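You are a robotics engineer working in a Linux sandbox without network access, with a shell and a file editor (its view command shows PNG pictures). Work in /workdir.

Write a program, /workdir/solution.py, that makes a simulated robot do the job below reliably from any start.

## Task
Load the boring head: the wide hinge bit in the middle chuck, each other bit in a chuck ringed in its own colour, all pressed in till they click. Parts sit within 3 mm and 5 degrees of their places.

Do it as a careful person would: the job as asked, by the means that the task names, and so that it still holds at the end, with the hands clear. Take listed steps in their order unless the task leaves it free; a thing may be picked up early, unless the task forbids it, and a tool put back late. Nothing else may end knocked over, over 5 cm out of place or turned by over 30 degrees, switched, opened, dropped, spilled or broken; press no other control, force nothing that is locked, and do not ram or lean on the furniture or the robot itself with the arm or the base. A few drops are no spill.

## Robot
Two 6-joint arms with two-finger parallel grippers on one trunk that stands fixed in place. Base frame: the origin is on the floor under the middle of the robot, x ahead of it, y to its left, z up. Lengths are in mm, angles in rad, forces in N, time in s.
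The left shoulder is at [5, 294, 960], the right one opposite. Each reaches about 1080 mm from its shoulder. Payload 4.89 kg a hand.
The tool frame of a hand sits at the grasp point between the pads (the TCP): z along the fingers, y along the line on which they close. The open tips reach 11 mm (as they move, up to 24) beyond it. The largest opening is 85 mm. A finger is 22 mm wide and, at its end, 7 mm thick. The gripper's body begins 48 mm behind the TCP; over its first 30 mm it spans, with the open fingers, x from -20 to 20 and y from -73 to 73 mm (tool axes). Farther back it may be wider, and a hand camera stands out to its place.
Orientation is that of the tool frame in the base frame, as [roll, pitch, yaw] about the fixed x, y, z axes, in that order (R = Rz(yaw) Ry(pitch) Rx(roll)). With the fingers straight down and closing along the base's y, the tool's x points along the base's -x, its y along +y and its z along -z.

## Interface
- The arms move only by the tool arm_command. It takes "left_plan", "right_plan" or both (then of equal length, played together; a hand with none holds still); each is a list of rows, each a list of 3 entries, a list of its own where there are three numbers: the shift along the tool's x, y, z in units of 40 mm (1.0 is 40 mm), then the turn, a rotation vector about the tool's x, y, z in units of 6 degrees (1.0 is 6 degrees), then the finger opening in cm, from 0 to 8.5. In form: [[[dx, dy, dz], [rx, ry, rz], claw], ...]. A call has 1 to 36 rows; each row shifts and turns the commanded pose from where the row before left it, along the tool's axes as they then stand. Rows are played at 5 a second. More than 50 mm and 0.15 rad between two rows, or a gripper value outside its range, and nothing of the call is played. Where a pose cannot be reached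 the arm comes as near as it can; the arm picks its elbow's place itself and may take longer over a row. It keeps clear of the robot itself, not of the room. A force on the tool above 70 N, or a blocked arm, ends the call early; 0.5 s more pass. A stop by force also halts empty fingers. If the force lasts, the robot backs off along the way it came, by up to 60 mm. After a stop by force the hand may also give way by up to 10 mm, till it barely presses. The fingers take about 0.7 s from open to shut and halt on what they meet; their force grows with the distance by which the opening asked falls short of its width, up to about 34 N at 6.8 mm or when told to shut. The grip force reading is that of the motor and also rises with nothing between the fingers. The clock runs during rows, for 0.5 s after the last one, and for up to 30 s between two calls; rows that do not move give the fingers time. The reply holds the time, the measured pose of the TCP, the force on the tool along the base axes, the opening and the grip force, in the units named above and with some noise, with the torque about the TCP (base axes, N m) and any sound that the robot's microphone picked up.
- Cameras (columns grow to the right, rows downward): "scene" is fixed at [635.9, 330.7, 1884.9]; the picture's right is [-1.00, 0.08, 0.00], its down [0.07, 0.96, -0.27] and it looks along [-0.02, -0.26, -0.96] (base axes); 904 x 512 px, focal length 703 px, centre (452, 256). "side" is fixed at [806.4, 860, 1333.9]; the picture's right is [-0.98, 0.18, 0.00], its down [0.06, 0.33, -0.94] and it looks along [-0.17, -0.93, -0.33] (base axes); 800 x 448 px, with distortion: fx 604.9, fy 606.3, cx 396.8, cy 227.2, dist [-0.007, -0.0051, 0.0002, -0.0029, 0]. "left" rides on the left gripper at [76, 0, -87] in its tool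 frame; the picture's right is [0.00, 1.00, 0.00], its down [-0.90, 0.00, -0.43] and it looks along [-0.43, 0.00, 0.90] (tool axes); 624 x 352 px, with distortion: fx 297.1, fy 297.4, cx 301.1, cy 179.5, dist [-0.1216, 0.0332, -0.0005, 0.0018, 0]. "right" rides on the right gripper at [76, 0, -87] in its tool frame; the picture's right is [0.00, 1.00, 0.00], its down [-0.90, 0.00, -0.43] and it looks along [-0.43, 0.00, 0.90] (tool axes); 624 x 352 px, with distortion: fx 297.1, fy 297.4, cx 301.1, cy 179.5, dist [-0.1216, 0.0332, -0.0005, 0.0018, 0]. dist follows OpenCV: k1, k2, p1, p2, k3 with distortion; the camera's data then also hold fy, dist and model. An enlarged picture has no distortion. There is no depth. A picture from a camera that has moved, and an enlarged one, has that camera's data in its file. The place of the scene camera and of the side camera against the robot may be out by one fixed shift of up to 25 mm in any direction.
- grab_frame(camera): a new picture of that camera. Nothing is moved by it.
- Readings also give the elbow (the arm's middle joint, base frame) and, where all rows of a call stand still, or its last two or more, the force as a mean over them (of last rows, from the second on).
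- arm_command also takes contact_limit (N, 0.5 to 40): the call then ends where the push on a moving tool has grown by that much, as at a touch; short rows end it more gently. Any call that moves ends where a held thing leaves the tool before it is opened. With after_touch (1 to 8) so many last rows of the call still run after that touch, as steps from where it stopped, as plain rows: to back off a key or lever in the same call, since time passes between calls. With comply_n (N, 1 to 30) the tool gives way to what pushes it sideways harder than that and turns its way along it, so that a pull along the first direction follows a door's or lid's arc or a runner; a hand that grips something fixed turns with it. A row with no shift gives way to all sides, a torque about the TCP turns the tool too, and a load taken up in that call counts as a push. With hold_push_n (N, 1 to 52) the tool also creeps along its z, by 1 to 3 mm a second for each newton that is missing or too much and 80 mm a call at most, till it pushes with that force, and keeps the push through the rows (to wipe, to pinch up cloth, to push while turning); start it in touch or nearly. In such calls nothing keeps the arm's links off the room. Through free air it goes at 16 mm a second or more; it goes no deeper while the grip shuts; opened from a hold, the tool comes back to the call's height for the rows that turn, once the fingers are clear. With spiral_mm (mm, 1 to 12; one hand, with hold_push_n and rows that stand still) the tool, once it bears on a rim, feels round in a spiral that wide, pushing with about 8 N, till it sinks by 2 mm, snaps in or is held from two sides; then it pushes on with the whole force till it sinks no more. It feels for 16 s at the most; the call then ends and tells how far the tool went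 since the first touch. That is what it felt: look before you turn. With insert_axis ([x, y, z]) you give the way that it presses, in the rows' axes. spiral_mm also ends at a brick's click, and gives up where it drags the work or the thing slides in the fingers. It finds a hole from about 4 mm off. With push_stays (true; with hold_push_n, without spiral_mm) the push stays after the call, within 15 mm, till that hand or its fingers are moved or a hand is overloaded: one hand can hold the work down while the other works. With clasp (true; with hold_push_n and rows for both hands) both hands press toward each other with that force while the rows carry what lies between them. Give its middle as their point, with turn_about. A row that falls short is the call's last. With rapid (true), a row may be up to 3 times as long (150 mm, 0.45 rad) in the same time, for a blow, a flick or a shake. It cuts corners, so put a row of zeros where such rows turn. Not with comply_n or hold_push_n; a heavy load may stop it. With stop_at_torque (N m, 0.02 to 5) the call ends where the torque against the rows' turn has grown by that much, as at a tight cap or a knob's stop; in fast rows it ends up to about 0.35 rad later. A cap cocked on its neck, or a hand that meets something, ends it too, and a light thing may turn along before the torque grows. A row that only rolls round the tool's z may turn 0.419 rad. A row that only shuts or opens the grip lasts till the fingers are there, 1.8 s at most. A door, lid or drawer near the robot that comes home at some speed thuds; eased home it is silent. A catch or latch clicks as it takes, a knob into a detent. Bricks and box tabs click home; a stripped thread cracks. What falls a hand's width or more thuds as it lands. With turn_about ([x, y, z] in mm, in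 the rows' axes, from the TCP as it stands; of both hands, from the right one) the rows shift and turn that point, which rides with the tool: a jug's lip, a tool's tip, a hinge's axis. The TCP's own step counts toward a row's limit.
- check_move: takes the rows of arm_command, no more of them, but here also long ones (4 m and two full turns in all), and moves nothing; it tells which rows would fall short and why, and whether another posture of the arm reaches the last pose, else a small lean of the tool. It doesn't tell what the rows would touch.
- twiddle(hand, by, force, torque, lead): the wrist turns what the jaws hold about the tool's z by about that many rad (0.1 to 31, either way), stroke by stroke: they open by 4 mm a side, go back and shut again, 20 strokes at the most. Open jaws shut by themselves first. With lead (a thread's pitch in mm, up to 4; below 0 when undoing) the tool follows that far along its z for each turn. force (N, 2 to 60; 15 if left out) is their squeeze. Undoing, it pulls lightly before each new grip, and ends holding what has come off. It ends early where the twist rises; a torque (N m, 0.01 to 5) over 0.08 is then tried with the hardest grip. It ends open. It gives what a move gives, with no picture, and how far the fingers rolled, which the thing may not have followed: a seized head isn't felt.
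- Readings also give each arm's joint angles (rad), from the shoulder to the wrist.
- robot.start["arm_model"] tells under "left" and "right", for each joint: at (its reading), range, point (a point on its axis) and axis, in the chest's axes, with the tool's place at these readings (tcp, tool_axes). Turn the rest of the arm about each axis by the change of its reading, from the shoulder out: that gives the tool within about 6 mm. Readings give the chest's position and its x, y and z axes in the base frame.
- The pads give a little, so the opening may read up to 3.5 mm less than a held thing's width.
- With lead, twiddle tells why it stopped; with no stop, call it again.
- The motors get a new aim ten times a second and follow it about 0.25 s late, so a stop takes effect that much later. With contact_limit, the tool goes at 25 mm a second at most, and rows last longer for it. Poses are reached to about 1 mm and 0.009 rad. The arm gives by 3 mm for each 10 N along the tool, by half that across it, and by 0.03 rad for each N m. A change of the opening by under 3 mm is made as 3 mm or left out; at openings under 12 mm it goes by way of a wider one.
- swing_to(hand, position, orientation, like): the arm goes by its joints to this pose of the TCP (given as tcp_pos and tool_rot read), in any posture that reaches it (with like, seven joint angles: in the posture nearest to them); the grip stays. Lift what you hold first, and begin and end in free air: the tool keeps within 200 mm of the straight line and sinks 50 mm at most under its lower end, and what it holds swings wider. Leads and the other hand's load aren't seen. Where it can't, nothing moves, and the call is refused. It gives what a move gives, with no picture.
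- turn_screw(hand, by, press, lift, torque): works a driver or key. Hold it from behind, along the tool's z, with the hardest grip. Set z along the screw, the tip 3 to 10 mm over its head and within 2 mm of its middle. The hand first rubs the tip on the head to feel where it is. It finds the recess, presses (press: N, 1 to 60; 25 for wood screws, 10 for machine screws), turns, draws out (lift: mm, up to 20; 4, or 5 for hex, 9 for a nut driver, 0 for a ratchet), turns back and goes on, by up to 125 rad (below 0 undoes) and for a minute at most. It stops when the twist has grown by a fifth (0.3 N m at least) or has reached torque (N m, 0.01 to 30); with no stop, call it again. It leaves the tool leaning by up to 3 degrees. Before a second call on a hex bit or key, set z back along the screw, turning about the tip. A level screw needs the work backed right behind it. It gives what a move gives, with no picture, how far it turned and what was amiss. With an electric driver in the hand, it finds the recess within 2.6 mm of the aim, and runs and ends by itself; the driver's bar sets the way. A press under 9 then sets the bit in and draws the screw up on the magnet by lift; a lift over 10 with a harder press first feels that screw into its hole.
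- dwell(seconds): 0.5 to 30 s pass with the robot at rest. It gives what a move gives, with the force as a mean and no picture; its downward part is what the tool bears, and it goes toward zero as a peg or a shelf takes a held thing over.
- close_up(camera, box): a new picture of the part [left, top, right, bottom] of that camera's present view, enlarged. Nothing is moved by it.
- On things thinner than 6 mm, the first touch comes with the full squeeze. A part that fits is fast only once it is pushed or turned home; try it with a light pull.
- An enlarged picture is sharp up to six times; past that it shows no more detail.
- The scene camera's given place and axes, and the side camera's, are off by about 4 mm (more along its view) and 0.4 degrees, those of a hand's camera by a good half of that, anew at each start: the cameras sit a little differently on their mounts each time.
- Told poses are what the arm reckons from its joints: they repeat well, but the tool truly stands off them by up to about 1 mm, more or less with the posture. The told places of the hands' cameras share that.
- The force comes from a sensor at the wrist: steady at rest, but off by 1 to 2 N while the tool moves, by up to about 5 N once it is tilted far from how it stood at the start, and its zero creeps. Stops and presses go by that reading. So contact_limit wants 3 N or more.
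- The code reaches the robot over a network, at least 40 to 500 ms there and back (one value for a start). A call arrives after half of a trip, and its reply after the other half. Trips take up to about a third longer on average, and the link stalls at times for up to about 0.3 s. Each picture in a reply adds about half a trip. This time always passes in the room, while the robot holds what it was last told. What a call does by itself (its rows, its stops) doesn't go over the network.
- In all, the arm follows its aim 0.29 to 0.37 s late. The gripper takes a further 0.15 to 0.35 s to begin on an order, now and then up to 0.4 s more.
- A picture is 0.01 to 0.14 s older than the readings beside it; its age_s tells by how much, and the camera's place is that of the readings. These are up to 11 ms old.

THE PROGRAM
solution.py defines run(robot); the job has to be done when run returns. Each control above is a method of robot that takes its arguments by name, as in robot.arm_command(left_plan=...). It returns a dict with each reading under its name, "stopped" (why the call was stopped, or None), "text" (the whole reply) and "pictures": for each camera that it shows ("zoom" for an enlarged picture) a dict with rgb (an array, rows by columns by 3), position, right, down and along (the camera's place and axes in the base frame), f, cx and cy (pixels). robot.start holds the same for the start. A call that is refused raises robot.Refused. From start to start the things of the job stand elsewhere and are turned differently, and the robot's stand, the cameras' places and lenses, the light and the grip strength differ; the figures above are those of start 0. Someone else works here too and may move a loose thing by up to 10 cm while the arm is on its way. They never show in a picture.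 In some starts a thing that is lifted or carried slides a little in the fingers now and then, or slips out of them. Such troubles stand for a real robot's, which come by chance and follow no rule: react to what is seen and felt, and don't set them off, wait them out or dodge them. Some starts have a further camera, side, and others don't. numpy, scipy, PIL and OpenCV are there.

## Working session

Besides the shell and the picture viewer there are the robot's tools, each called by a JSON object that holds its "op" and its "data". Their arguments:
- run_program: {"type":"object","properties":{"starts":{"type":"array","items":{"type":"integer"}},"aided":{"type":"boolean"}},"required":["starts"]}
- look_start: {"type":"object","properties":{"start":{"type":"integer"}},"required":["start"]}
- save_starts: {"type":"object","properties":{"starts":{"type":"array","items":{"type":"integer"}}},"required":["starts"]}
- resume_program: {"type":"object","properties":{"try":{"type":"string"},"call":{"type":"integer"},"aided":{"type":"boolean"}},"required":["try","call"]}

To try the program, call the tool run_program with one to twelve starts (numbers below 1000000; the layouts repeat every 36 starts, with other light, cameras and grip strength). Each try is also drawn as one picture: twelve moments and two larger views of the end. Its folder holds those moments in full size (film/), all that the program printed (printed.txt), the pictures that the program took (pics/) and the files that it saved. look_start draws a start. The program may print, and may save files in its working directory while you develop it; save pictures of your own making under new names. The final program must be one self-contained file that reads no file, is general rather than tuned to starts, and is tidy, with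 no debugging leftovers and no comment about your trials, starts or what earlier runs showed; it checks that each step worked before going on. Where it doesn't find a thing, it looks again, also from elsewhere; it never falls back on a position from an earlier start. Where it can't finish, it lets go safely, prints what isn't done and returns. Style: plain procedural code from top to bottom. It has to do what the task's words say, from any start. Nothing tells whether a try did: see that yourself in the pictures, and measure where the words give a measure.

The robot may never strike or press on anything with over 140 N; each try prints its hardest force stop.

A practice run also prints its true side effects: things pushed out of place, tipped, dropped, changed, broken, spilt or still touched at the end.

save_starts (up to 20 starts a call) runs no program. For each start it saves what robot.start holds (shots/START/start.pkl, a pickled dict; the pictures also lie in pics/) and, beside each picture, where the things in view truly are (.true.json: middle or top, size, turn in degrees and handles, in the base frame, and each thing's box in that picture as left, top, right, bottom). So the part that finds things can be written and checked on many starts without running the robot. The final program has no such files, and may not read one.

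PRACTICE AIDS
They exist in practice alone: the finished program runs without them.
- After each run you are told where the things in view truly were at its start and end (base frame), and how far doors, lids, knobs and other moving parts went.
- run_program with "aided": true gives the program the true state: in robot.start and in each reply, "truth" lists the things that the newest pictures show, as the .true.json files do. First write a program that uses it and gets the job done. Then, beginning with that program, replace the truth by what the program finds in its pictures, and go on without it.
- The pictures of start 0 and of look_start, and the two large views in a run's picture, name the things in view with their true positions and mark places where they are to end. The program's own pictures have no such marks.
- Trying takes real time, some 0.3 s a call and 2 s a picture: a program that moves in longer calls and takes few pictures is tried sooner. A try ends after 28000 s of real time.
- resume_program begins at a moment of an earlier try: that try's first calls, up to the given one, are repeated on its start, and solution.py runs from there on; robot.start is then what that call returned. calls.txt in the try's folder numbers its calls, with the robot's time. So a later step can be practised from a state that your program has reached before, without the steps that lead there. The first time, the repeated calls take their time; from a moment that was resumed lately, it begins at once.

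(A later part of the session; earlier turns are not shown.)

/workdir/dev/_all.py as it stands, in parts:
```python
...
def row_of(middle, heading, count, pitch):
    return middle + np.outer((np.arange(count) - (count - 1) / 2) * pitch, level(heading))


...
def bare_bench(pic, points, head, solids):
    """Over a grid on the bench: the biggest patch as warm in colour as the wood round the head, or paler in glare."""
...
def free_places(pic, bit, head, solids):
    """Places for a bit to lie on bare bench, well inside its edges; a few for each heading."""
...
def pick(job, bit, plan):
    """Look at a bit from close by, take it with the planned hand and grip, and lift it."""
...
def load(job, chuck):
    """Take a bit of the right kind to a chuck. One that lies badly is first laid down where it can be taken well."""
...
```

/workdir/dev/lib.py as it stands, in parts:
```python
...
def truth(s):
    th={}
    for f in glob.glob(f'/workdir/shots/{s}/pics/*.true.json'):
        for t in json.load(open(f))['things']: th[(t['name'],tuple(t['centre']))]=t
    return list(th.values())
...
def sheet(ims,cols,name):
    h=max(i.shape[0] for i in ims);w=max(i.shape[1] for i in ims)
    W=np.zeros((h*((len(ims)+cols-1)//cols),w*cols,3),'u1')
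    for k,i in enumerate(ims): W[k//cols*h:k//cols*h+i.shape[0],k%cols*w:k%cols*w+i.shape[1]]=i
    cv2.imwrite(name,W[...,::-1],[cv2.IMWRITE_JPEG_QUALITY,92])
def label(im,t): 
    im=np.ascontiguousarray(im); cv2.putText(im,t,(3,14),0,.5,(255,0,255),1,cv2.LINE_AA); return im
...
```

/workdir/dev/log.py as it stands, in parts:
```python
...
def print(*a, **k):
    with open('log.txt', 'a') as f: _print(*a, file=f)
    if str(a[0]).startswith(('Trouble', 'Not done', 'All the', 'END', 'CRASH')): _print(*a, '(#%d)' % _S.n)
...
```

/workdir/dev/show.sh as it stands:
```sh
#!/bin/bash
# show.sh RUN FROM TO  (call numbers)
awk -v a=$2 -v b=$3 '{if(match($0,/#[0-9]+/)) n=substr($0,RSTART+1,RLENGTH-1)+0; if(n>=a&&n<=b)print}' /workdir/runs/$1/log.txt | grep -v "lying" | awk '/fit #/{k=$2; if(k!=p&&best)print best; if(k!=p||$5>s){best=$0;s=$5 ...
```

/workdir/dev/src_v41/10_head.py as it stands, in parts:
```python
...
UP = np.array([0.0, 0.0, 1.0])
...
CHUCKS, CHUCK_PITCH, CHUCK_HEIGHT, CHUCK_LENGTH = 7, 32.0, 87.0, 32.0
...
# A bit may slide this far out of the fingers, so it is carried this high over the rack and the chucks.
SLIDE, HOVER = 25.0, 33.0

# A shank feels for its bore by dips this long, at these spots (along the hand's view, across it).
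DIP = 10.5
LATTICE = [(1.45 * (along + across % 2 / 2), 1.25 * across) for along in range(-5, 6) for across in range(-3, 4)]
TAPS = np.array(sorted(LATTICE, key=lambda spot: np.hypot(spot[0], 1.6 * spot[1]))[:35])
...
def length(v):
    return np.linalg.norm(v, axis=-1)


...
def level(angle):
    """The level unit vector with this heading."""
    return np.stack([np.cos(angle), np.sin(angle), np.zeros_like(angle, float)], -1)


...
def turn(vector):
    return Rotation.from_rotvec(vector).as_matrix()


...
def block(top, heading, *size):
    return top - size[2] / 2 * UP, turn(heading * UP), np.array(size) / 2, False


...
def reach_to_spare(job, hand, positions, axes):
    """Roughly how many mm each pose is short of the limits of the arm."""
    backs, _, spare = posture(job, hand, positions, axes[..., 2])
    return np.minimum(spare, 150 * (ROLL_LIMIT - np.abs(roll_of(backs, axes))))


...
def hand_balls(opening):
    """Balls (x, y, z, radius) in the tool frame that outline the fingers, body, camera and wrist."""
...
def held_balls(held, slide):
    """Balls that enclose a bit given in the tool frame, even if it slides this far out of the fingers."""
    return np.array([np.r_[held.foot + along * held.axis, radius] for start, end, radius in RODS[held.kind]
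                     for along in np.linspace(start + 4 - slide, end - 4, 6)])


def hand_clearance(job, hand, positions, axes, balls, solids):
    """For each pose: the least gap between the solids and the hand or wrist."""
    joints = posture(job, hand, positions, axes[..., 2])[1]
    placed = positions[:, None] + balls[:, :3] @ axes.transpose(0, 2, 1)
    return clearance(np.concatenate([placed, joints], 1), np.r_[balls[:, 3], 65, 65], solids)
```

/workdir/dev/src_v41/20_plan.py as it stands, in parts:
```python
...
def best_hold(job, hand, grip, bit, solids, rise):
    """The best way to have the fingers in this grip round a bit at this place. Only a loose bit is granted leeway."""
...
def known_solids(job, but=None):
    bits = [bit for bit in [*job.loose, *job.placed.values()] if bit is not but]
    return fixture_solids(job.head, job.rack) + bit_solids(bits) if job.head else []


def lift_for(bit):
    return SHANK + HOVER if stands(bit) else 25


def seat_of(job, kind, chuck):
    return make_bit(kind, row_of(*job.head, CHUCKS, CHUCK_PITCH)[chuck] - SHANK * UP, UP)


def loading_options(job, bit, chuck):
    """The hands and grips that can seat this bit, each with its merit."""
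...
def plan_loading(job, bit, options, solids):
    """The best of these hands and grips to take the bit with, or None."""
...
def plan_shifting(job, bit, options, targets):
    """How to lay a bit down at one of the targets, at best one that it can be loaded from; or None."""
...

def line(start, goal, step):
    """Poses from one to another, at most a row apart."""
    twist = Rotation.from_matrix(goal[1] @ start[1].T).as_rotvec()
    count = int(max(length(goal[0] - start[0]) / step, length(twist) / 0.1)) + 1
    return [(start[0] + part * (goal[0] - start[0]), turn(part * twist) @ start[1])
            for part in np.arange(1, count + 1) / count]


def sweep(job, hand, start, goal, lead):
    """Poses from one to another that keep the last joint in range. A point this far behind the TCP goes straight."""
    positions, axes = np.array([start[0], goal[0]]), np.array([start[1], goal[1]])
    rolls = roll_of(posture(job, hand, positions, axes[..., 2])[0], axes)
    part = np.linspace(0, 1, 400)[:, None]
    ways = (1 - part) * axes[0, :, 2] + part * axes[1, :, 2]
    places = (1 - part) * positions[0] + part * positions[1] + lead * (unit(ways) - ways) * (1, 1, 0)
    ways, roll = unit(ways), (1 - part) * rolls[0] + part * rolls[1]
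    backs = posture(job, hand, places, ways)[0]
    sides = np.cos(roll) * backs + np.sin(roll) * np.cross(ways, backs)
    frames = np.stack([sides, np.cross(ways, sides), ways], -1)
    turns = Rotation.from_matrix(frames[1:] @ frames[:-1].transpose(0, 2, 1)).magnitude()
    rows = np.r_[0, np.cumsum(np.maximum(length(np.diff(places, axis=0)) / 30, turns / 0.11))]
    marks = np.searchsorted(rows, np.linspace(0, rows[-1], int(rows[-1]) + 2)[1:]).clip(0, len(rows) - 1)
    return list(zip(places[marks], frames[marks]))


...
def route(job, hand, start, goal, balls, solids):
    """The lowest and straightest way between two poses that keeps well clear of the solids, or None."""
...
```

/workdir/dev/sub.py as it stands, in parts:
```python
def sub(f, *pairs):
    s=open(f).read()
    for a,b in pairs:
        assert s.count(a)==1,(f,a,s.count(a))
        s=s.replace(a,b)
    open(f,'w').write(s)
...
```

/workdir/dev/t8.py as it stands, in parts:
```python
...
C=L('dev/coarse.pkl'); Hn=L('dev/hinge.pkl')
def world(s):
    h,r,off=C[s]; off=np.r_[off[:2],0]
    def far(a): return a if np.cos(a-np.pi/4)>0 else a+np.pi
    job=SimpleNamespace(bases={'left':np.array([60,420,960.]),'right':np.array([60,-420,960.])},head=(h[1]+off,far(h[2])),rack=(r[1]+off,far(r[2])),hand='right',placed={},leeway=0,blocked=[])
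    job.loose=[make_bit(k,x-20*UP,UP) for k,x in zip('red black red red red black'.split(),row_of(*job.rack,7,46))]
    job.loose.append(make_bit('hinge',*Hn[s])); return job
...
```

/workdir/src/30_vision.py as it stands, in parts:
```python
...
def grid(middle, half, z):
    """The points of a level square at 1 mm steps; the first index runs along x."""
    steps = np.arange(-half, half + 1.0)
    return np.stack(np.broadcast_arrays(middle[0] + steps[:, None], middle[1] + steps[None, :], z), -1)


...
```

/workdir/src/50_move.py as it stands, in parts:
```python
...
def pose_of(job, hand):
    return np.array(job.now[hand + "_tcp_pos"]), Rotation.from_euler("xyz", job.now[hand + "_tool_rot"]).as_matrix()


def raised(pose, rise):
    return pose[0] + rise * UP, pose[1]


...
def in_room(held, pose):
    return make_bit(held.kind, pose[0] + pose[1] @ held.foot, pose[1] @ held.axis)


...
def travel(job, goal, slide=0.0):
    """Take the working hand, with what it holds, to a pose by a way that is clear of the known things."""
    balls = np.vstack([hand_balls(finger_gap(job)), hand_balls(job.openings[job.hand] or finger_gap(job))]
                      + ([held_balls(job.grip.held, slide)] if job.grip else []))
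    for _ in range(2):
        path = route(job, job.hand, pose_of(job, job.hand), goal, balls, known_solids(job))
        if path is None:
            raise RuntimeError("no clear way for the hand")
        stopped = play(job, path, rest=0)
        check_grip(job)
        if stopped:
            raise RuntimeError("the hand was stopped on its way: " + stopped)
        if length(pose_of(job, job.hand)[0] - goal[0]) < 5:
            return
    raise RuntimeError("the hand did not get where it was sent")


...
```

{"op": "run_program", "data": {"starts": [300,301,302,303,304,305,306,307,308,309,310,311], "aided": true}}

```text
start 300: the program ran to its end; ended at 440 s after 204 calls; force stops 0; side effects: none; picture: runs/043_start300/film.png
truly, at the start (base frame, mm): red dowel bit middle [702.0, 158.0, 949.0], turned -44.0 degrees; black dowel bit middle [606.0, 59.0, 949.0], turned -44.0 degrees; red dowel bit middle [670.0, 125.0, 949.0], turned -44.0 degrees; hinge bit middle [764.0, 120.0, 912.0], turned 31.0 degrees; red dowel bit middle [574.0, 26.0, 949.0], turned -44.0 degrees; black dowel bit middle [734.0, 191.0, 949.0], turned -44.0 degrees; red dowel bit middle [638.0, 92.0, 949.0], turned -44.0 degrees; bit block middle [670.0, 125.0, 915.0], turned -134.0 degrees
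truly, at the end (base frame, mm): red dowel bit middle [646.0, -75.0, 1007.0], turned -47.0 degrees; black dowel bit middle [760.0, 38.0, 1007.0], turned -35.0 degrees; red dowel bit middle [691.0, -30.0, 1007.0], turned -55.0 degrees; hinge bit middle [714.0, -7.0, 1006.0], turned -162.0 degrees; red dowel bit middle [782.0, 61.0, 1007.0], turned -45.0 degrees; black dowel bit middle [669.0, -52.0, 1007.0], turned -58.0 degrees; red dowel bit middle [737.0, 16.0, 1007.0], turned -41.0 degrees
All the bits have clicked in. (#204)
END calls 204 real 760 (#204)

start 301: the program ran to its end; ended at 545 s after 237 calls; force stops 0; side effects: none; picture: runs/043_start301/film.png
truly, at the start (base frame, mm): red dowel bit middle [786.0, 18.0, 949.0], turned -46.0 degrees; black dowel bit middle [687.0, -78.0, 949.0], turned -46.0 degrees; red dowel bit middle [753.0, -14.0, 949.0], turned -46.0 degrees; hinge bit middle [811.0, -30.0, 912.0], turned 162.0 degrees; red dowel bit middle [654.0, -110.0, 949.0], turned -46.0 degrees; black dowel bit middle [819.0, 50.0, 949.0], turned -46.0 degrees; red dowel bit middle [720.0, -46.0, 949.0], turned -46.0 degrees
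truly, at the end (base frame, mm): red dowel bit middle [752.0, -181.0, 1007.0], turned -30.0 degrees; black dowel bit middle [865.0, -68.0, 1007.0], turned -31.0 degrees; red dowel bit middle [798.0, -136.0, 1007.0], turned -56.0 degrees; hinge bit middle [821.0, -113.0, 1006.0], turned -143.0 degrees; red dowel bit middle [888.0, -45.0, 1007.0], turned -48.0 degrees; black dowel bit middle [775.0, -159.0, 1007.0], turned -56.0 degrees; red dowel bit middle [843.0, -90.0, 1007.0], turned -31.0 degrees
All the bits have clicked in. (#237)
END calls 237 real 902 (#237)

start 302: the program ran to its end; ended at 377 s after 187 calls; force stops 0; side effects: none; picture: runs/043_start302/film.png
truly, at the start (base frame, mm): red dowel bit middle [743.0, 89.0, 949.0], turned -45.0 degrees; black dowel bit middle [646.0, -8.0, 949.0], turned -45.0 degrees; red dowel bit middle [711.0, 57.0, 949.0], turned -45.0 degrees; hinge bit middle [825.0, 215.0, 912.0], turned 41.0 degrees; red dowel bit middle [613.0, -41.0, 949.0], turned -45.0 degrees; black dowel bit middle [776.0, 122.0, 949.0], turned -45.0 degrees; red dowel bit middle [678.0, 24.0, 949.0], turned -45.0 degrees; bit block middle [711.0, 57.0, 915.0], turned -135.0 degrees
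truly, at the end (base frame, mm): red dowel bit middle [646.0, -146.0, 1007.0], turned -39.0 degrees; black dowel bit middle [759.0, -32.0, 1007.0], turned -35.0 degrees; red dowel bit middle [691.0, -100.0, 1007.0], turned -53.0 degrees; hinge bit middle [714.0, -78.0, 1006.0], turned -132.0 degrees; red dowel bit middle [782.0, -10.0, 1007.0], turned -51.0 degrees; black dowel bit middle [669.0, -123.0, 1007.0], turned -55.0 degrees; red dowel bit middle [737.0, -55.0, 1007.0], turned -34.0 degrees
All the bits have clicked in. (#187)
END calls 187 real 627 (#187)

start 303: the program ran to its end; ended at 745 s after 386 calls; force stops 0; side effects: head bit on the floor; picture: runs/043_start303/film.png
truly, at the start (base frame, mm): red dowel bit middle [750.0, 170.0, 949.0], turned -41.0 degrees; black dowel bit middle [659.0, 67.0, 949.0], turned -41.0 degrees; red dowel bit middle [720.0, 136.0, 949.0], turned -41.0 degrees; hinge bit middle [885.0, 275.0, 912.0], turned -127.0 degrees; red dowel bit middle [629.0, 32.0, 949.0], turned -41.0 degrees; black dowel bit middle [780.0, 205.0, 949.0], turned -41.0 degrees; red dowel bit middle [689.0, 101.0, 949.0], turned -41.0 degrees
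truly, at the end (base frame, mm): red dowel bit middle [717.0, -4.0, 1007.0], turned 6.0 degrees; black dowel bit middle [830.0, 109.0, 1007.0], turned 14.0 degrees; red dowel bit middle [762.0, 41.0, 1007.0], turned -45.0 degrees; hinge bit middle [700.0, 430.0, 39.0], turned -118.0 degrees; red dowel bit middle [853.0, 132.0, 1007.0], turned -28.0 degrees; black dowel bit middle [739.0, 18.0, 1007.0], turned 48.0 degrees; red dowel bit middle [807.0, 86.0, 1007.0], turned 17.0 degrees
Trouble: the bit is not in the fingers (#65)
Trouble: the bit is not in the fingers (#175)
Trouble: no hinge bit is to be seen (#277)
Trouble: no hinge bit is to be seen (#384)
Not done: no bit has clicked into chucks [3]. (#386)
END calls 386 real 1426 (#386)

start 304: the program ran to its end; ended at 535 s after 223 calls; force stops 0; side effects: none; picture: runs/043_start304/film.png
truly, at the start (base frame, mm): red dowel bit middle [726.0, 109.0, 949.0], turned -48.0 degrees; black dowel bit middle [624.0, 16.0, 949.0], turned -48.0 degrees; red dowel bit middle [692.0, 78.0, 949.0], turned -48.0 degrees; hinge bit middle [821.0, 99.0, 912.0], turned 61.0 degrees; red dowel bit middle [590.0, -15.0, 949.0], turned -48.0 degrees; black dowel bit middle [760.0, 140.0, 949.0], turned -48.0 degrees; red dowel bit middle [658.0, 47.0, 949.0], turned -48.0 degrees
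truly, at the end (base frame, mm): red dowel bit middle [717.0, -75.0, 1007.0], turned -41.0 degrees; black dowel bit middle [830.0, 39.0, 1007.0], turned -38.0 degrees; red dowel bit middle [762.0, -29.0, 1007.0], turned -56.0 degrees; hinge bit middle [785.0, -7.0, 1006.0], turned 110.0 degrees; red dowel bit middle [853.0, 61.0, 1007.0], turned -45.0 degrees; black dowel bit middle [740.0, -52.0, 1007.0], turned -62.0 degrees; red dowel bit middle [807.0, 16.0, 1007.0], turned -41.0 degrees
Trouble: the fingers did not close on the hinge bit (#179)
All the bits have clicked in. (#223)
END calls 223 real 911 (#223)

start 305: the program ran to its end; ended at 484 s after 206 calls; force stops 0; side effects: none; picture: runs/043_start305/film.png
truly, at the start (base frame, mm): red dowel bit middle [729.0, 18.0, 949.0], turned -46.0 degrees; black dowel bit middle [630.0, -78.0, 949.0], turned -46.0 degrees; red dowel bit middle [696.0, -14.0, 949.0], turned -46.0 degrees; hinge bit middle [885.0, 124.0, 912.0], turned 162.0 degrees; red dowel bit middle [597.0, -110.0, 949.0], turned -46.0 degrees; black dowel bit middle [762.0, 50.0, 949.0], turned -46.0 degrees; red dowel bit middle [663.0, -46.0, 949.0], turned -46.0 degrees; bit block middle [696.0, -14.0, 915.0], turned -136.0 degrees
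truly, at the end (base frame, mm): red dowel bit middle [717.0, -146.0, 1007.0], turned -35.0 degrees; black dowel bit middle [830.0, -33.0, 1007.0], turned -36.0 degrees; red dowel bit middle [762.0, -101.0, 1007.0], turned -51.0 degrees; hinge bit middle [785.0, -78.0, 1006.0], turned -99.0 degrees; red dowel bit middle [853.0, -10.0, 1007.0], turned -42.0 degrees; black dowel bit middle [739.0, -123.0, 1007.0], turned -60.0 degrees; red dowel bit middle [807.0, -55.0, 1007.0], turned -31.0 degrees
All the bits have clicked in. (#206)
END calls 206 real 824 (#206)

start 306: the program ran to its end; ended at 396 s after 193 calls; force stops 0; side effects: none; picture: runs/043_start306/film.png
truly, at the start (base frame, mm): red dowel bit middle [785.0, 127.0, 949.0], turned -55.0 degrees; black dowel bit middle [672.0, 48.0, 949.0], turned -55.0 degrees; red dowel bit middle [747.0, 101.0, 949.0], turned -55.0 degrees; hinge bit middle [939.0, 233.0, 912.0], turned -12.0 degrees; red dowel bit middle [634.0, 22.0, 949.0], turned -55.0 degrees; black dowel bit middle [822.0, 154.0, 949.0], turned -55.0 degrees; red dowel bit middle [709.0, 75.0, 949.0], turned -55.0 degrees; bit block middle [747.0, 101.0, 915.0], turned -145.0 degrees
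truly, at the end (base frame, mm): red dowel bit middle [752.0, -40.0, 1007.0], turned -15.0 degrees; black dowel bit middle [865.0, 74.0, 1007.0], turned -14.0 degrees; red dowel bit middle [798.0, 5.0, 1007.0], turned -56.0 degrees; hinge bit middle [820.0, 28.0, 1006.0], turned -156.0 degrees; red dowel bit middle [888.0, 96.0, 1007.0], turned -43.0 degrees; black dowel bit middle [775.0, -17.0, 1007.0], turned -59.0 degrees; red dowel bit middle [843.0, 51.0, 1007.0], turned -15.0 degrees
All the bits have clicked in. (#193)
END calls 193 real 643 (#193)

start 307: the program ran to its end; ended at 524 s after 229 calls; force stops 0; side effects: none; picture: runs/043_start307/film.png
truly, at the start (base frame, mm): red dowel bit middle [737.0, 199.0, 949.0], turned -43.0 degrees; black dowel bit middle [643.0, 98.0, 949.0], turned -43.0 degrees; red dowel bit middle [706.0, 165.0, 949.0], turned -43.0 degrees; hinge bit middle [813.0, 178.0, 912.0], turned 106.0 degrees; red dowel bit middle [612.0, 64.0, 949.0], turned -43.0 degrees; black dowel bit middle [768.0, 232.0, 949.0], turned -43.0 degrees; red dowel bit middle [674.0, 131.0, 949.0], turned -43.0 degrees; bit block middle [706.0, 165.0, 915.0], turned -133.0 degrees
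truly, at the end (base frame, mm): red dowel bit middle [717.0, -4.0, 1007.0], turned -1.0 degrees; black dowel bit middle [830.0, 109.0, 1007.0], turned 8.0 degrees; red dowel bit middle [762.0, 41.0, 1007.0], turned -48.0 degrees; hinge bit middle [785.0, 63.0, 1006.0], turned -52.0 degrees; red dowel bit middle [853.0, 131.0, 1007.0], turned -33.0 degrees; black dowel bit middle [740.0, 19.0, 1007.0], turned -51.0 degrees; red dowel bit middle [807.0, 86.0, 1007.0], turned 9.0 degrees
Trouble: the fingers did not close on the hinge bit (#178)
All the bits have clicked in. (#229)
END calls 229 real 897 (#229)

start 308: the program ran to its end; ended at 1103 s after 508 calls; force stops 0; side effects: head bit on the floor; picture: runs/043_start308/film.png
truly, at the start (base frame, mm): red dowel bit middle [746.0, 186.0, 949.0], turned -38.0 degrees; black dowel bit middle [660.0, 77.0, 949.0], turned -38.0 degrees; red dowel bit middle [717.0, 149.0, 949.0], turned -38.0 degrees; hinge bit middle [841.0, 286.0, 912.0], turned 146.0 degrees; red dowel bit middle [632.0, 41.0, 949.0], turned -38.0 degrees; black dowel bit middle [774.0, 222.0, 949.0], turned -38.0 degrees; red dowel bit middle [689.0, 113.0, 949.0], turned -38.0 degrees; bit block middle [717.0, 149.0, 915.0], turned -128.0 degrees
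truly, at the end (base frame, mm): red dowel bit middle [762.0, 41.0, 1007.0], turned -43.0 degrees; black dowel bit middle [830.0, 109.0, 1007.0], turned 13.0 degrees; red dowel bit middle [807.0, 87.0, 1007.0], turned -1.0 degrees; hinge bit middle [785.0, 64.0, 1006.0], turned -116.0 degrees; red dowel bit middle [853.0, 132.0, 1007.0], turned -29.0 degrees; black dowel bit middle [740.0, 19.0, 1007.0], turned 9.0 degrees; red dowel bit middle [764.0, 486.0, 9.0], turned -133.0 degrees
Trouble: the bit is not in the fingers (#75)
Trouble: no red bit is to be seen (#261)
Trouble: there is no way to take the red bit (#357)
Trouble: no red bit is to be seen (#458)
Not done: no bit has clicked into chucks [0]. (#508)
END calls 508 real 1944 (#508)

start 309: the program ran to its end; ended at 502 s after 208 calls; force stops 0; side effects: none; picture: runs/043_start309/film.png
truly, at the start (base frame, mm): red dowel bit middle [732.0, 172.0, 949.0], turned -37.0 degrees; black dowel bit middle [649.0, 62.0, 949.0], turned -37.0 degrees; red dowel bit middle [705.0, 135.0, 949.0], turned -37.0 degrees; hinge bit middle [877.0, 305.0, 912.0], turned 71.0 degrees; red dowel bit middle [621.0, 25.0, 949.0], turned -37.0 degrees; black dowel bit middle [760.0, 208.0, 949.0], turned -37.0 degrees; red dowel bit middle [677.0, 98.0, 949.0], turned -37.0 degrees; bit block middle [705.0, 135.0, 915.0], turned -127.0 degrees
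truly, at the end (base frame, mm): red dowel bit middle [717.0, -4.0, 1007.0], turned 5.0 degrees; black dowel bit middle [830.0, 109.0, 1007.0], turned 10.0 degrees; red dowel bit middle [762.0, 41.0, 1007.0], turned -41.0 degrees; hinge bit middle [785.0, 63.0, 1006.0], turned -102.0 degrees; red dowel bit middle [853.0, 132.0, 1007.0], turned -25.0 degrees; black dowel bit middle [740.0, 19.0, 1007.0], turned 46.0 degrees; red dowel bit middle [807.0, 86.0, 1007.0], turned 12.0 degrees
All the bits have clicked in. (#208)
END calls 208 real 828 (#208)

start 310: the program ran to its end; ended at 398 s after 200 calls; force stops 0; side effects: none; picture: runs/043_start310/film.png
truly, at the start (base frame, mm): red dowel bit middle [782.0, 148.0, 949.0], turned -47.0 degrees; black dowel bit middle [681.0, 54.0, 949.0], turned -47.0 degrees; red dowel bit middle [749.0, 117.0, 949.0], turned -47.0 degrees; hinge bit middle [846.0, 262.0, 912.0], turned -172.0 degrees; red dowel bit middle [648.0, 22.0, 949.0], turned -47.0 degrees; black dowel bit middle [816.0, 179.0, 949.0], turned -47.0 degrees; red dowel bit middle [715.0, 85.0, 949.0], turned -47.0 degrees; bit block middle [749.0, 117.0, 915.0], turned -137.0 degrees
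truly, at the end (base frame, mm): red dowel bit middle [717.0, -75.0, 1007.0], turned -37.0 degrees; black dowel bit middle [830.0, 38.0, 1007.0], turned -38.0 degrees; red dowel bit middle [762.0, -30.0, 1007.0], turned -55.0 degrees; hinge bit middle [785.0, -7.0, 1006.0], turned -157.0 degrees; red dowel bit middle [853.0, 61.0, 1006.0], turned -46.0 degrees; black dowel bit middle [739.0, -53.0, 1007.0], turned -57.0 degrees; red dowel bit middle [808.0, 16.0, 1007.0], turned -41.0 degrees
All the bits have clicked in. (#200)
END calls 200 real 681 (#200)

start 311: the program ran to its end; ended at 476 s after 201 calls; force stops 0; side effects: none; picture: runs/043_start311/film.png
truly, at the start (base frame, mm): red dowel bit middle [809.0, 120.0, 949.0], turned -48.0 degrees; black dowel bit middle [707.0, 28.0, 949.0], turned -48.0 degrees; red dowel bit middle [775.0, 89.0, 949.0], turned -48.0 degrees; hinge bit middle [854.0, 218.0, 912.0], turned -160.0 degrees; red dowel bit middle [672.0, -3.0, 949.0], turned -48.0 degrees; black dowel bit middle [844.0, 150.0, 949.0], turned -48.0 degrees; red dowel bit middle [741.0, 58.0, 949.0], turned -48.0 degrees
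truly, at the end (base frame, mm): red dowel bit middle [717.0, -75.0, 1007.0], turned -42.0 degrees; black dowel bit middle [830.0, 38.0, 1007.0], turned -37.0 degrees; red dowel bit middle [762.0, -30.0, 1007.0], turned -48.0 degrees; hinge bit middle [785.0, -7.0, 1006.0], turned -127.0 degrees; red dowel bit middle [853.0, 61.0, 1007.0], turned -47.0 degrees; black dowel bit middle [740.0, -53.0, 1007.0], turned -52.0 degrees; red dowel bit middle [807.0, 15.0, 1007.0], turned -35.0 degrees
All the bits have clicked in. (#201)
END calls 201 real 764 (#201)
```

```bash
cd /workdir && dev/show.sh 043_start303 166 176; echo; dev/show.sh 043_start308 68 76; echo; python3 - <<'E'
import glob,re
for f in sorted(glob.glob('runs/0[2-4]*_start*/log.txt')):
    if f[5:8] not in('023','030','031','039','043'): continue
    L=[l for l in open(f).read().split('\n') if not l.startswith(('   lying','   fit'))]
    for i,l in enumerate(L):
        if l.startswith('Trouble: the bit is not in the fingers'):
            plan=[x for x in L[:i] if x.startswith('PLAN')][-1]; load=[x for x in L[:i] if x.startswith('LOAD')][-1]
            m=re.match(r'\s+#(\d+) t\d+ (\w) rows (\d+) at \[(.*?)\] (az\S+) err (\[.*?\])?.*? w [\d./]+ *(.*)',L[i-1])
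            print(f[5:17],load[:6],plan.split()[2],'#'+m[1],'rows',m[3],[round(float(x)) for x in m[4].split()],m[5],re.sub(r'\(.*?\): the held thing left the tool','',m[7])[:50],'| thud' if 'thud' in L[i+1] else '')
E
```

```text
   fit #168 hinge share 0.73 foot [905.4 242.9 904.5] moved [0.3 4.6 0.1] turned 1.3 head 120 slope 9.4 TRUTH hinge err [ 0.9  1.4 -1.1] tilt 80
PLAN left w35 axis [-0.6  0.  -0.8] pick az-59/t41 -5.6 total -9.2 
   #169 t361 l rows 26 at [ 827.7  372.4 1009.3] az-59/t41 err [-0.6 -0.5 -0.4] F [ 0.2 -0.7 -0.2] w 74.0/0  
   fit #170 hinge share 0.70 foot [903.1 240.8 905.3] moved [-2.3 -2.1  0.8] turned 0.7 head 120 slope 10.0 TRUTH hinge err [-1.5 -0.9  0.1] tilt 80
   #171 t366 l rows 8 at [848.3 334.  962.4] az-59/t40 err [0.2 0.2 0.1] F [ 0.4 -0.3  0. ] w 49.2/0  
   #172 t368 l rows 8 at [863.2 309.5 928.1] az-59/t40 err [0.3 0.5 0.4] F [ 0.4 -0.1 -0.6] w 49.2/0 contact_limit 
   #173 t370 l rows 0 at [863.3 309.6 928.1] az-59/t40 err  F [ 0.5 -0.1 -0.2] w 34.8/36  
   #174 t372 l rows 4 at [863.2 309.5 952.9] az-59/t40 err [-0.1 -0.1 -0.2] F [ 0.5 -0.6 -2. ] w 34.8/35  
   #175 t377 l rows 35 at [ 849.   266.5 1163.6] az-47/t35 err [ 70.9 207.3  61.8] F [ 1.3 -0.2 -0.4] w 0.0/28  heard: thud | stopped in row 14 (left hand): the held thin
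Trouble: the bit is not in the fingers
   #176 t378 l rows 4 at [ 830.7  285.7 1200.3] az-47/t35 err [-0.6  0.3 -0.1] F [-0.2 -0.2 -0.4] w 0.0/28  heard: thud

   fit #68 black share 0.59 foot [830.5 108.7 968. ] moved [ 0.  -0.2  0.4] turned 0.4 head 157 slope 89.6 TRUTH black err [ 0.3 -0.2  0.3] tilt 0
LOAD 4 call 68 real 272
PLAN left w8 axis [-0.5  0.  -0.9] pick az-15/t30 -2.7 total -5.9 
   #69 t160 l rows 13 at [ 656.2  121.1 1026.3] az-15/t30 err [-0.2 -0.8  0.7] F [ 0.2 -0.5  1.4] w 47.7/0  
   fit #70 red share 0.61 foot [688.8 112.5 910.6] moved [-0.7 -0.5  0. ] turned 0.0 head 0 slope 90.0 TRUTH red d err [-0.2 -0.5  0.9] tilt 0
   #71 t164 l rows 6 at [ 659.8  120.4 1017. ] az-15/t30 err [-0.3  0.2 -0.7] F [-0.1 -0.7  1.8] w 22.4/0  
   #72 t166 l rows 8 at [682.  114.2 978.8] az-15/t30 err [ 0.2 -0.2  0.1] F [-0.7 -0.3  1.7] w 22.4/0 contact_limit 
   #73 t169 l rows 0 at [682.  114.3 978.9] az-15/t30 err  F [-0.7 -0.5  1.3] w 7.7/32  
   #74 t171 l rows 7 at [ 682.2  114.2 1032.4] az-15/t30 err [ 0.2 -0.1  0.5] F [-1.7 -0.8  0.6] w 7.7/31  
   #75 t173 l rows 15 at [ 687.2  113.5 1092.4] az-13/t29 err [-114.9   31.3    3.6] F [-0.4 -0.3  0.8] w 0.0/26  stopped in row 5 (left hand): the held thing left the to
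Trouble: the bit is not in the fingers
   #76 t175 l rows 4 at [ 665.9  118.6 1131.6] az-13/t30 err [ 0.2  0.1 -0. ] F [ 0.3 -0.9  1. ] w 0.0/26  heard: thud

023_start103 LOAD 3 w12 #172 rows 13 [857, 266, 973] az38/t14 stopped in row 13  
023_start108 LOAD 3 w12 #191 rows 25 [940, 290, 973] az23/t18 stopped in row 16  
030_start113 LOAD 6 w8 #22 rows 16 [868, 94, 1093] az-14/t30 heard: thud | stopped in row 13  
031_start124 LOAD 6 w8 #21 rows 7 [585, -17, 1029] az25/t30 stopped in row 8  
031_start124 LOAD 5 w8 #56 rows 14 [825, 34, 1088] az34/t30 stopped in row 12  
031_start124 LOAD 2 w8 #112 rows 7 [688, 74, 1030] az29/t30 stopped in row 8  
031_start124 LOAD 3 w35 #389 rows 35 [824, 260, 1098] az-67/t40 stopped in row 7  
031_start125 LOAD 0 w8 #138 rows 7 [723, 16, 1031] az25/t30 stopped in row 8  
039_start133 LOAD 3 w12 #169 rows 25 [846, 94, 1005] az-86/t19 stopped in row 4  
039_start134 LOAD 3 w12 #166 rows 4 [864, 155, 973] az-2/t15 stopped in row 5  | thud
039_start137 LOAD 1 w8 #115 rows 7 [844, 91, 1032] az30/t30 stopped in row 8  
039_start137 LOAD 3 w12 #179 rows 8 [818, 179, 973] az-134/t15 stopped in row 8  
043_start303 LOAD 4 w8 #65 rows 7 [683, 102, 1030] az-16/t30 stopped in row 8  
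043_start303 LOAD 3 w35 #175 rows 35 [849, 266, 1164] az-47/t35 heard: thud | stopped in row 14  | thud
043_start308 LOAD 4 w8 #75 rows 15 [687, 114, 1092] az-13/t29 stopped in row 5  | thud
```

```bash
cd /workdir && cp -r src dev/src_v43 && python3 - <<'E'
exec(open('dev/sub.py').read())
sub('src/20_plan.py',
('''def line(start, goal, step):
    """Poses from one to another, at most a row apart."""
    twist = Rotation.from_matrix(goal[1] @ start[1].T).as_rotvec()
    count = int(max(length(goal[0] - start[0]) / step, length(twist) / 0.1)) + 1
    return [(start[0] + part * (goal[0] - start[0]), turn(part * twist) @ start[1])
            for part in np.arange(1, count + 1) / count]
''','''def line(start, goal, step, swivel=0.1):
    """Poses from one to another, at most this step and this turn apart."""
    twist = Rotation.from_matrix(goal[1] @ start[1].T).as_rotvec()
    count = int(max(length(goal[0] - start[0]) / step, length(twist) / swivel)) + 1
    return [(start[0] + part * (goal[0] - start[0]), turn(part * twist) @ start[1])
            for part in np.arange(1, count + 1) / count]


def progress(positions, axes, lever):
    """How far each of these poses is along the way; a turn counts as its arc at this radius."""
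    turns = Rotation.from_matrix(axes[1:] @ axes[:-1].transpose(0, 2, 1)).magnitude()
    return np.r_[0, np.cumsum(np.maximum(length(np.diff(positions, axis=0)), lever * turns))]


def thinned(positions, axes, step):
    """Of closely spaced poses, those that lie a row apart."""
    rows = progress(positions, axes, step / 0.11) / step
    marks = np.searchsorted(rows, np.linspace(0, rows[-1], int(rows[-1]) + 2)[1:-1])
    return [(positions[mark], axes[mark]) for mark in [*marks, -1]]
'''),
('''    frames = np.stack([sides, np.cross(ways, sides), ways], -1)
    turns = Rotation.from_matrix(frames[1:] @ frames[:-1].transpose(0, 2, 1)).magnitude()
    rows = np.r_[0, np.cumsum(np.maximum(length(np.diff(places, axis=0)) / 30, turns / 0.11))]
    marks = np.searchsorted(rows, np.linspace(0, rows[-1], int(rows[-1]) + 2)[1:]).clip(0, len(rows) - 1)
    return list(zip(places[marks], frames[marks]))
''','''    return thinned(places, np.stack([sides, np.cross(ways, sides), ways], -1), 30)
'''))
open('src/20_plan.py','a').write('''

def let_down(job, hand, path, balls, solids):
    """The same way, with each pose only as high as it has to be, so that a bit that slips does not fall far."""
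    poses = path[:1] + [pose for pair in zip(path, path[1:]) for pose in line(*pair, 5, 0.025)]
    positions, axes = map(np.array, zip(*poses))
    solids = solids + [block(job.head[0] + (CLUTTER - CHUCK_HEIGHT) * UP, 0.0, 3000, 3000, 300)]
    lowest, free = positions.copy(), np.arange(1, len(poses) - 1)
    while len(free):
        trial = lowest[free] - 4 * UP
        clear = hand_clearance(job, hand, trial, axes[free], balls, solids) > 12
        clear &= (reach_to_spare(job, hand, trial, axes[free]) > 0) & (trial[:, 2] > positions[[0, -1], 2].min())
        free = free[clear]
        lowest[free] = trial[clear]
    along = progress(positions * (1, 1, 0), axes, 150)
    positions[:, 2] = np.minimum(positions[:, 2], (lowest[:, 2] - CLIMB * np.abs(along[:, None] - along)).max(1))
    return thinned(positions, axes, 20)
''')
sub('src/10_head.py',('''SLIDE, HOVER = 25.0, 33.0
''','''SLIDE, HOVER = 25.0, 33.0

# Otherwise it is carried low, just over whatever may lie on the bench, and climbs at this slope.
CLUTTER, CLIMB = 28.0, 1.3
'''))
sub('src/50_move.py',('''        path = route(job, job.hand, pose_of(job, job.hand), goal, balls, known_solids(job))
        if path is None:
            raise RuntimeError("no clear way for the hand")
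''','''        start, solids = pose_of(job, job.hand), known_solids(job)
        path = route(job, job.hand, start, goal, balls, solids)
        if path is None:
            raise RuntimeError("no clear way for the hand")
        if job.grip:
            path = let_down(job, job.hand, [start] + path, balls, solids)
'''))
E
cat > dev/t50.py <<'E'
__name__='x'; exec(open('/workdir/dev/t8.py').read())
def one(s):
    job=world(s); out=[]
    pic=L(f'shots/{s}/start.pkl')['pictures']['scene']; pic=dict(pic,position=pic['position']+np.r_[C[s][2][:2],0],rgb=np.float32(pic['rgb']))
    pts=grid(job.head[0],420,900.); patch=bare_bench(pic,pts,job.head,known_solids(job))
    # the two edges: lines at 45 degrees round the patch
    q=pts[patch>0]; n1,n2=level(-np.pi/4),level(np.pi/4); e1,e2=(q@n1).min(),(q@n2).min()
    def carry(tag,hand,grip,start,goal,slide,but):
        balls=np.vstack([hand_balls(grip.width),held_balls(grip.held,slide)]); sol=known_solids(job,but)
        t=time.time(); p=route(job,hand,start,goal,balls,sol); t1=time.time()-t
        if p is None: out.append((s,tag,None)); return
        t=time.time(); p2=let_down(job,hand,[start]+p,balls,sol); t2=time.time()-t; r=[]
        for path in (p,p2):
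            full=[start]+path; D=[x for pr in zip(full,full[1:]) for x in line(*pr,4,.02)]; P_,A_=map(np.array,zip(*D))
            mid=np.array([in_room(grip.held,x).foot+40*in_room(grip.held,x).axis for x in path]); h=mid[:,2]-912
            d=np.minimum(mid@n1-e1,mid@n2-e2)
            st=max(length(a[0]-b[0]) for a,b in zip(full,full[1:])); tw=max(Rotation.from_matrix(a[1]@b[1].T).magnitude() for a,b in zip(full,full[1:]))
            r.append((len(path),h.mean(),h.max(),d.mean(),np.exp(-d/(30+.5*h)).mean(),hand_clearance(job,hand,P_,A_,balls,sol).min(),reach_to_spare(job,hand,P_,A_).min(),st,tw,length(path[-1][0]-goal[0])))
        out.append((s,tag,np.array(r),t1,t2,[np.array([in_room(grip.held,x).foot+40*in_room(grip.held,x).axis for x in [start]+path]) for path in (p,p2)],(e1,e2),job.head,job.rack))
    for i,c in [(0,6),(1,5),(2,4),(3,2),(5,1),(4,0),(6,3)]:
        b=job.loose[i]; O=loading_options(job,b,c); p=plan_loading(job,b,O,known_solids(job,b)); st=seat_of(job,b.kind,c)
        if c==3 and not (p and p.merit>-11):
            q=plan_shifting(job,b,O,free_places(pic,b,job.head,known_solids(job,b)))
            if q and not (p and p.merit>q.merit+2):
                carry('shift',q.hand,q.grip,raised(q.pick.pose,25),raised(best_hold(job,q.hand,q.grip,q.target,known_solids(job,b),25).pose,25),0,b)
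                b.foot,b.axis=q.target.foot,q.target.axis; p=plan_loading(job,b,O,known_solids(job,b))
        job.hand=p.hand
        carry('hinge' if c==3 else 'dowel',p.hand,p.grip,raised(p.pick.pose,lift_for(b)),raised(best_hold(job,p.hand,p.grip,st,known_solids(job,b),53).pose,53),SLIDE,b)
        b.foot,b.axis=st.foot,st.axis
    return out
from multiprocessing import Pool
sys.modules['__main__'].one=one; one.__module__='__main__'
with Pool(2) as p: X=sum(p.map(one,range(36)),[])
pickle.dump(X,open('dev/paths.pkl','wb'))
print('no route',[x[:2] for x in X if x[2] is None]); X=[x for x in X if x[2] is not None]
print('rows hmean hmax d risk gap reach step twist miss')
for tag in ('dowel','shift','hinge'):
    A=np.array([x[2] for x in X if x[1]==tag]); print(tag,len(A),'t max %.1f %.1f'%(max(x[3] for x in X if x[1]==tag),max(x[4] for x in X if x[1]==tag)))
    for j in (0,1): print('  mean',A[:,j,:5].mean(0),'min',A[:,j,5:7].min(0),'max',A[:,j,7:].max(0))
E
time python3 dev/t50.py
```

```text
no route []
rows hmean hmax d risk gap reach step twist miss
dowel 216 t max 0.4 0.1
  mean [ 14.69 150.25 156.9  120.68   0.35] min [ 7.   13.96] max [30.45  0.11  0.  ]
  mean [ 12.91 121.8  155.13 128.43   0.26] min [ 7.   28.03] max [25.78  0.13  0.  ]
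shift 27 t max 0.8 0.2
  mean [22.3  43.45 48.48 96.87  0.19] min [-0.37  6.9 ] max [26.48  0.11  0.  ]
  mean [17.85 41.07 45.78 97.56  0.18] min [-0.14  7.39] max [23.72  0.13  0.  ]
hinge 36 t max 2.1 0.4
  mean [ 32.64 162.66 195.6  122.69   0.37] min [-6.81  0.01] max [28.35  0.12  0.  ]
  mean [ 26.75 116.19 175.3  124.43   0.27] min [-6.81  5.99] max [26.5   0.13  0.  ]
real	4m25.253s
user	7m58.309s
sys	0m1.978s
```

```bash
cd /workdir && cat > dev/t51.py <<'E'
__name__='x'; exec(open('/workdir/dev/lib.py').read())
X=[x for x in L('dev/paths.pkl') if x[2] is not None]; n1,n2=level(-np.pi/4),level(np.pi/4)
print([(x[0],x[1],round(x[2][1,5],1)) for x in X if x[2][1,5]<4])
ims=[]
for tag,sel in (('hinge',range(0,36,3)),('dowel',(0,7))):
  for s in sel:
    im=np.full((300,260,3),255,'u1'); Y=[x for x in X if x[0]==s and (x[1]==tag or tag=='hinge' and x[1]=='shift')]; e1,e2=Y[0][6]
    top=lambda p:(int((p@n2-e2)*.45)+5,int((p@n1-e1)*.45)+15); side=lambda p:(int((p@n1-e1)*.8)+5,int(295-(p[2]-900)*.55))
    cv2.line(im,(5,15),(255,15),(0,0,0),1); cv2.line(im,(5,15),(5,140),(0,0,0),1); cv2.line(im,(5,295),(255,295),(0,0,0),1)
    for f,w,c in ((Y[0][7],(250,24),(160,160,160)),(Y[0][8],(330,22),(240,200,140))):
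        a,b=row_of(*f,2,w[0]-40); cv2.line(im,top(a),top(b),c,w[1]); cv2.rectangle(im,side(f[0]-25*n1),side(np.r_[(f[0]+25*n1)[:2],900]),c,-1)
    for x in Y:
        for path,c in zip(x[5],((255,120,120),(0,0,255) if x[1]!='shift' else (0,160,0))):
            for p in path: cv2.circle(im,top(p),1,c,-1); cv2.circle(im,side(p),1,c,-1)
    ims.append(label(im,'          %d %s'%(s,tag)))
sheet(ims,5,'dev/m.jpg')
E
python3 dev/t51.py
```

```text
[(0, 'shift', np.float64(2.6)), (4, 'hinge', np.float64(-3.3)), (5, 'hinge', np.float64(-2.1)), (7, 'shift', np.float64(-0.1)), (9, 'shift', np.float64(2.2)), (10, 'hinge', np.float64(-6.6)), (20, 'shift', np.float64(1.7)), (23, 'hinge', np.float64(-6.8)), (31, 'shift', np.float64(2.7)), (31, 'hinge', np.float64(-1.0)), (33, 'shift', np.float64(3.0)), (34, 'hinge', np.float64(1.9))]
```

View /workdir/dev/m.jpg

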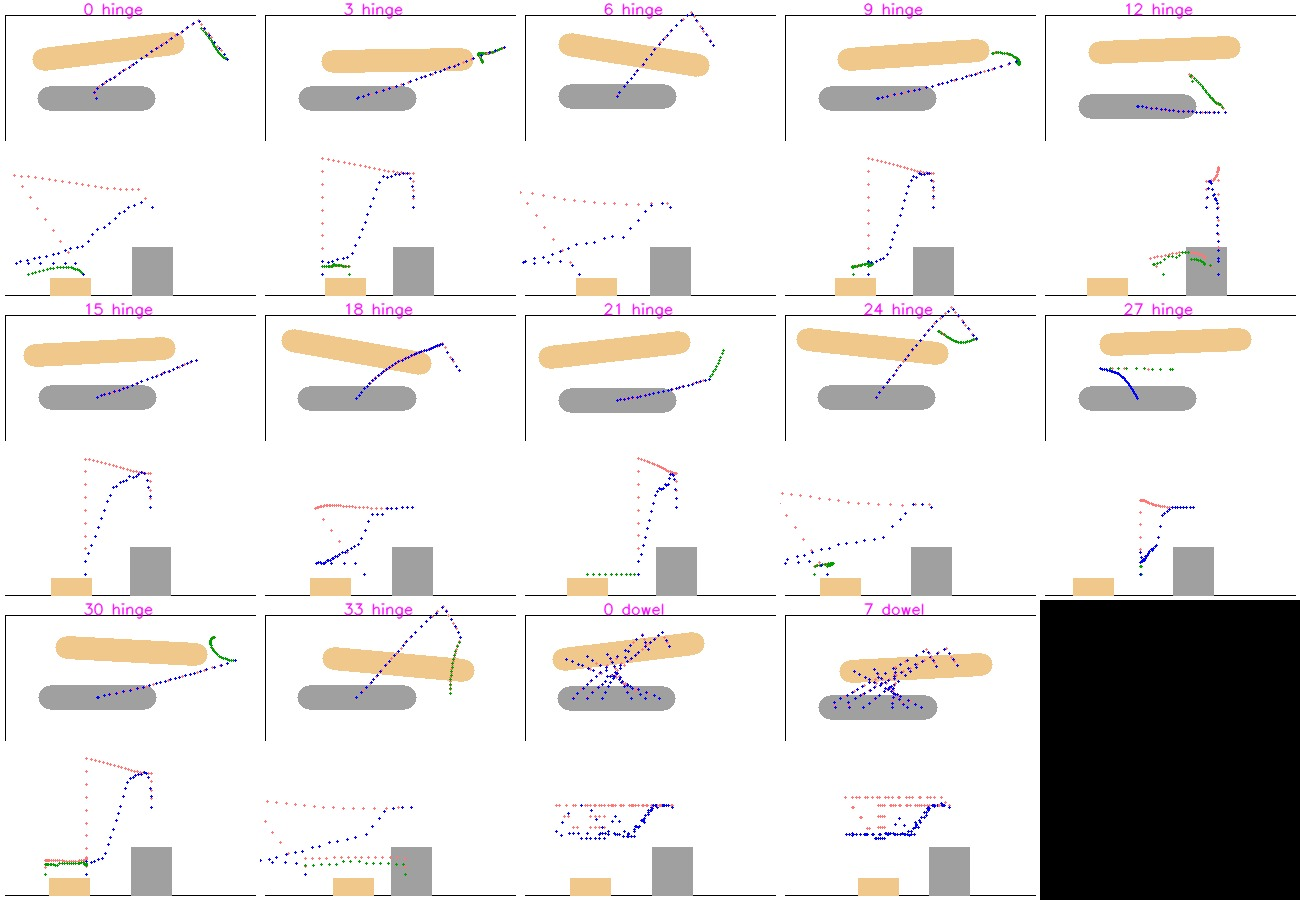

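```bash
cd /workdir && python3 - <<'E'
__name__='x'; exec(open('/workdir/dev/t8.py').read())
import collections
D=collections.defaultdict(list)
for s in range(36):
    job=world(s)
    for t in truth(s):
        if 'bit' in t['name']: continue
        c=np.array(t['centre'])-job.head[0]; D[t['name']].append((t['centre'][2]+t['size'][2]/2-900,c@level(np.pi/4),c@level(-np.pi/4),max(t['size'][:2])))
for n,v in D.items():
    v=np.array(v); i=np.hypot(v[:,1],v[:,2]).argmin(); print('%-22s'%n,len(v),'top %.0f'%v[:,0].max(),'size %.0f'%v[:,3].max(),'nearest along/inland',v[i,1:3].round(),'least inland %.0f'%v[:,2].min())
E
```

```text
bench dog              15 top 24 size 27 nearest along/inland [-30. 183.] least inland 181
yellow parts tray      4 top 34 size 150 nearest along/inland [ 23. 116.] least inland 116
brass knob             1 top 32 size 32 nearest along/inland [ -6. 275.] least inland 275
```

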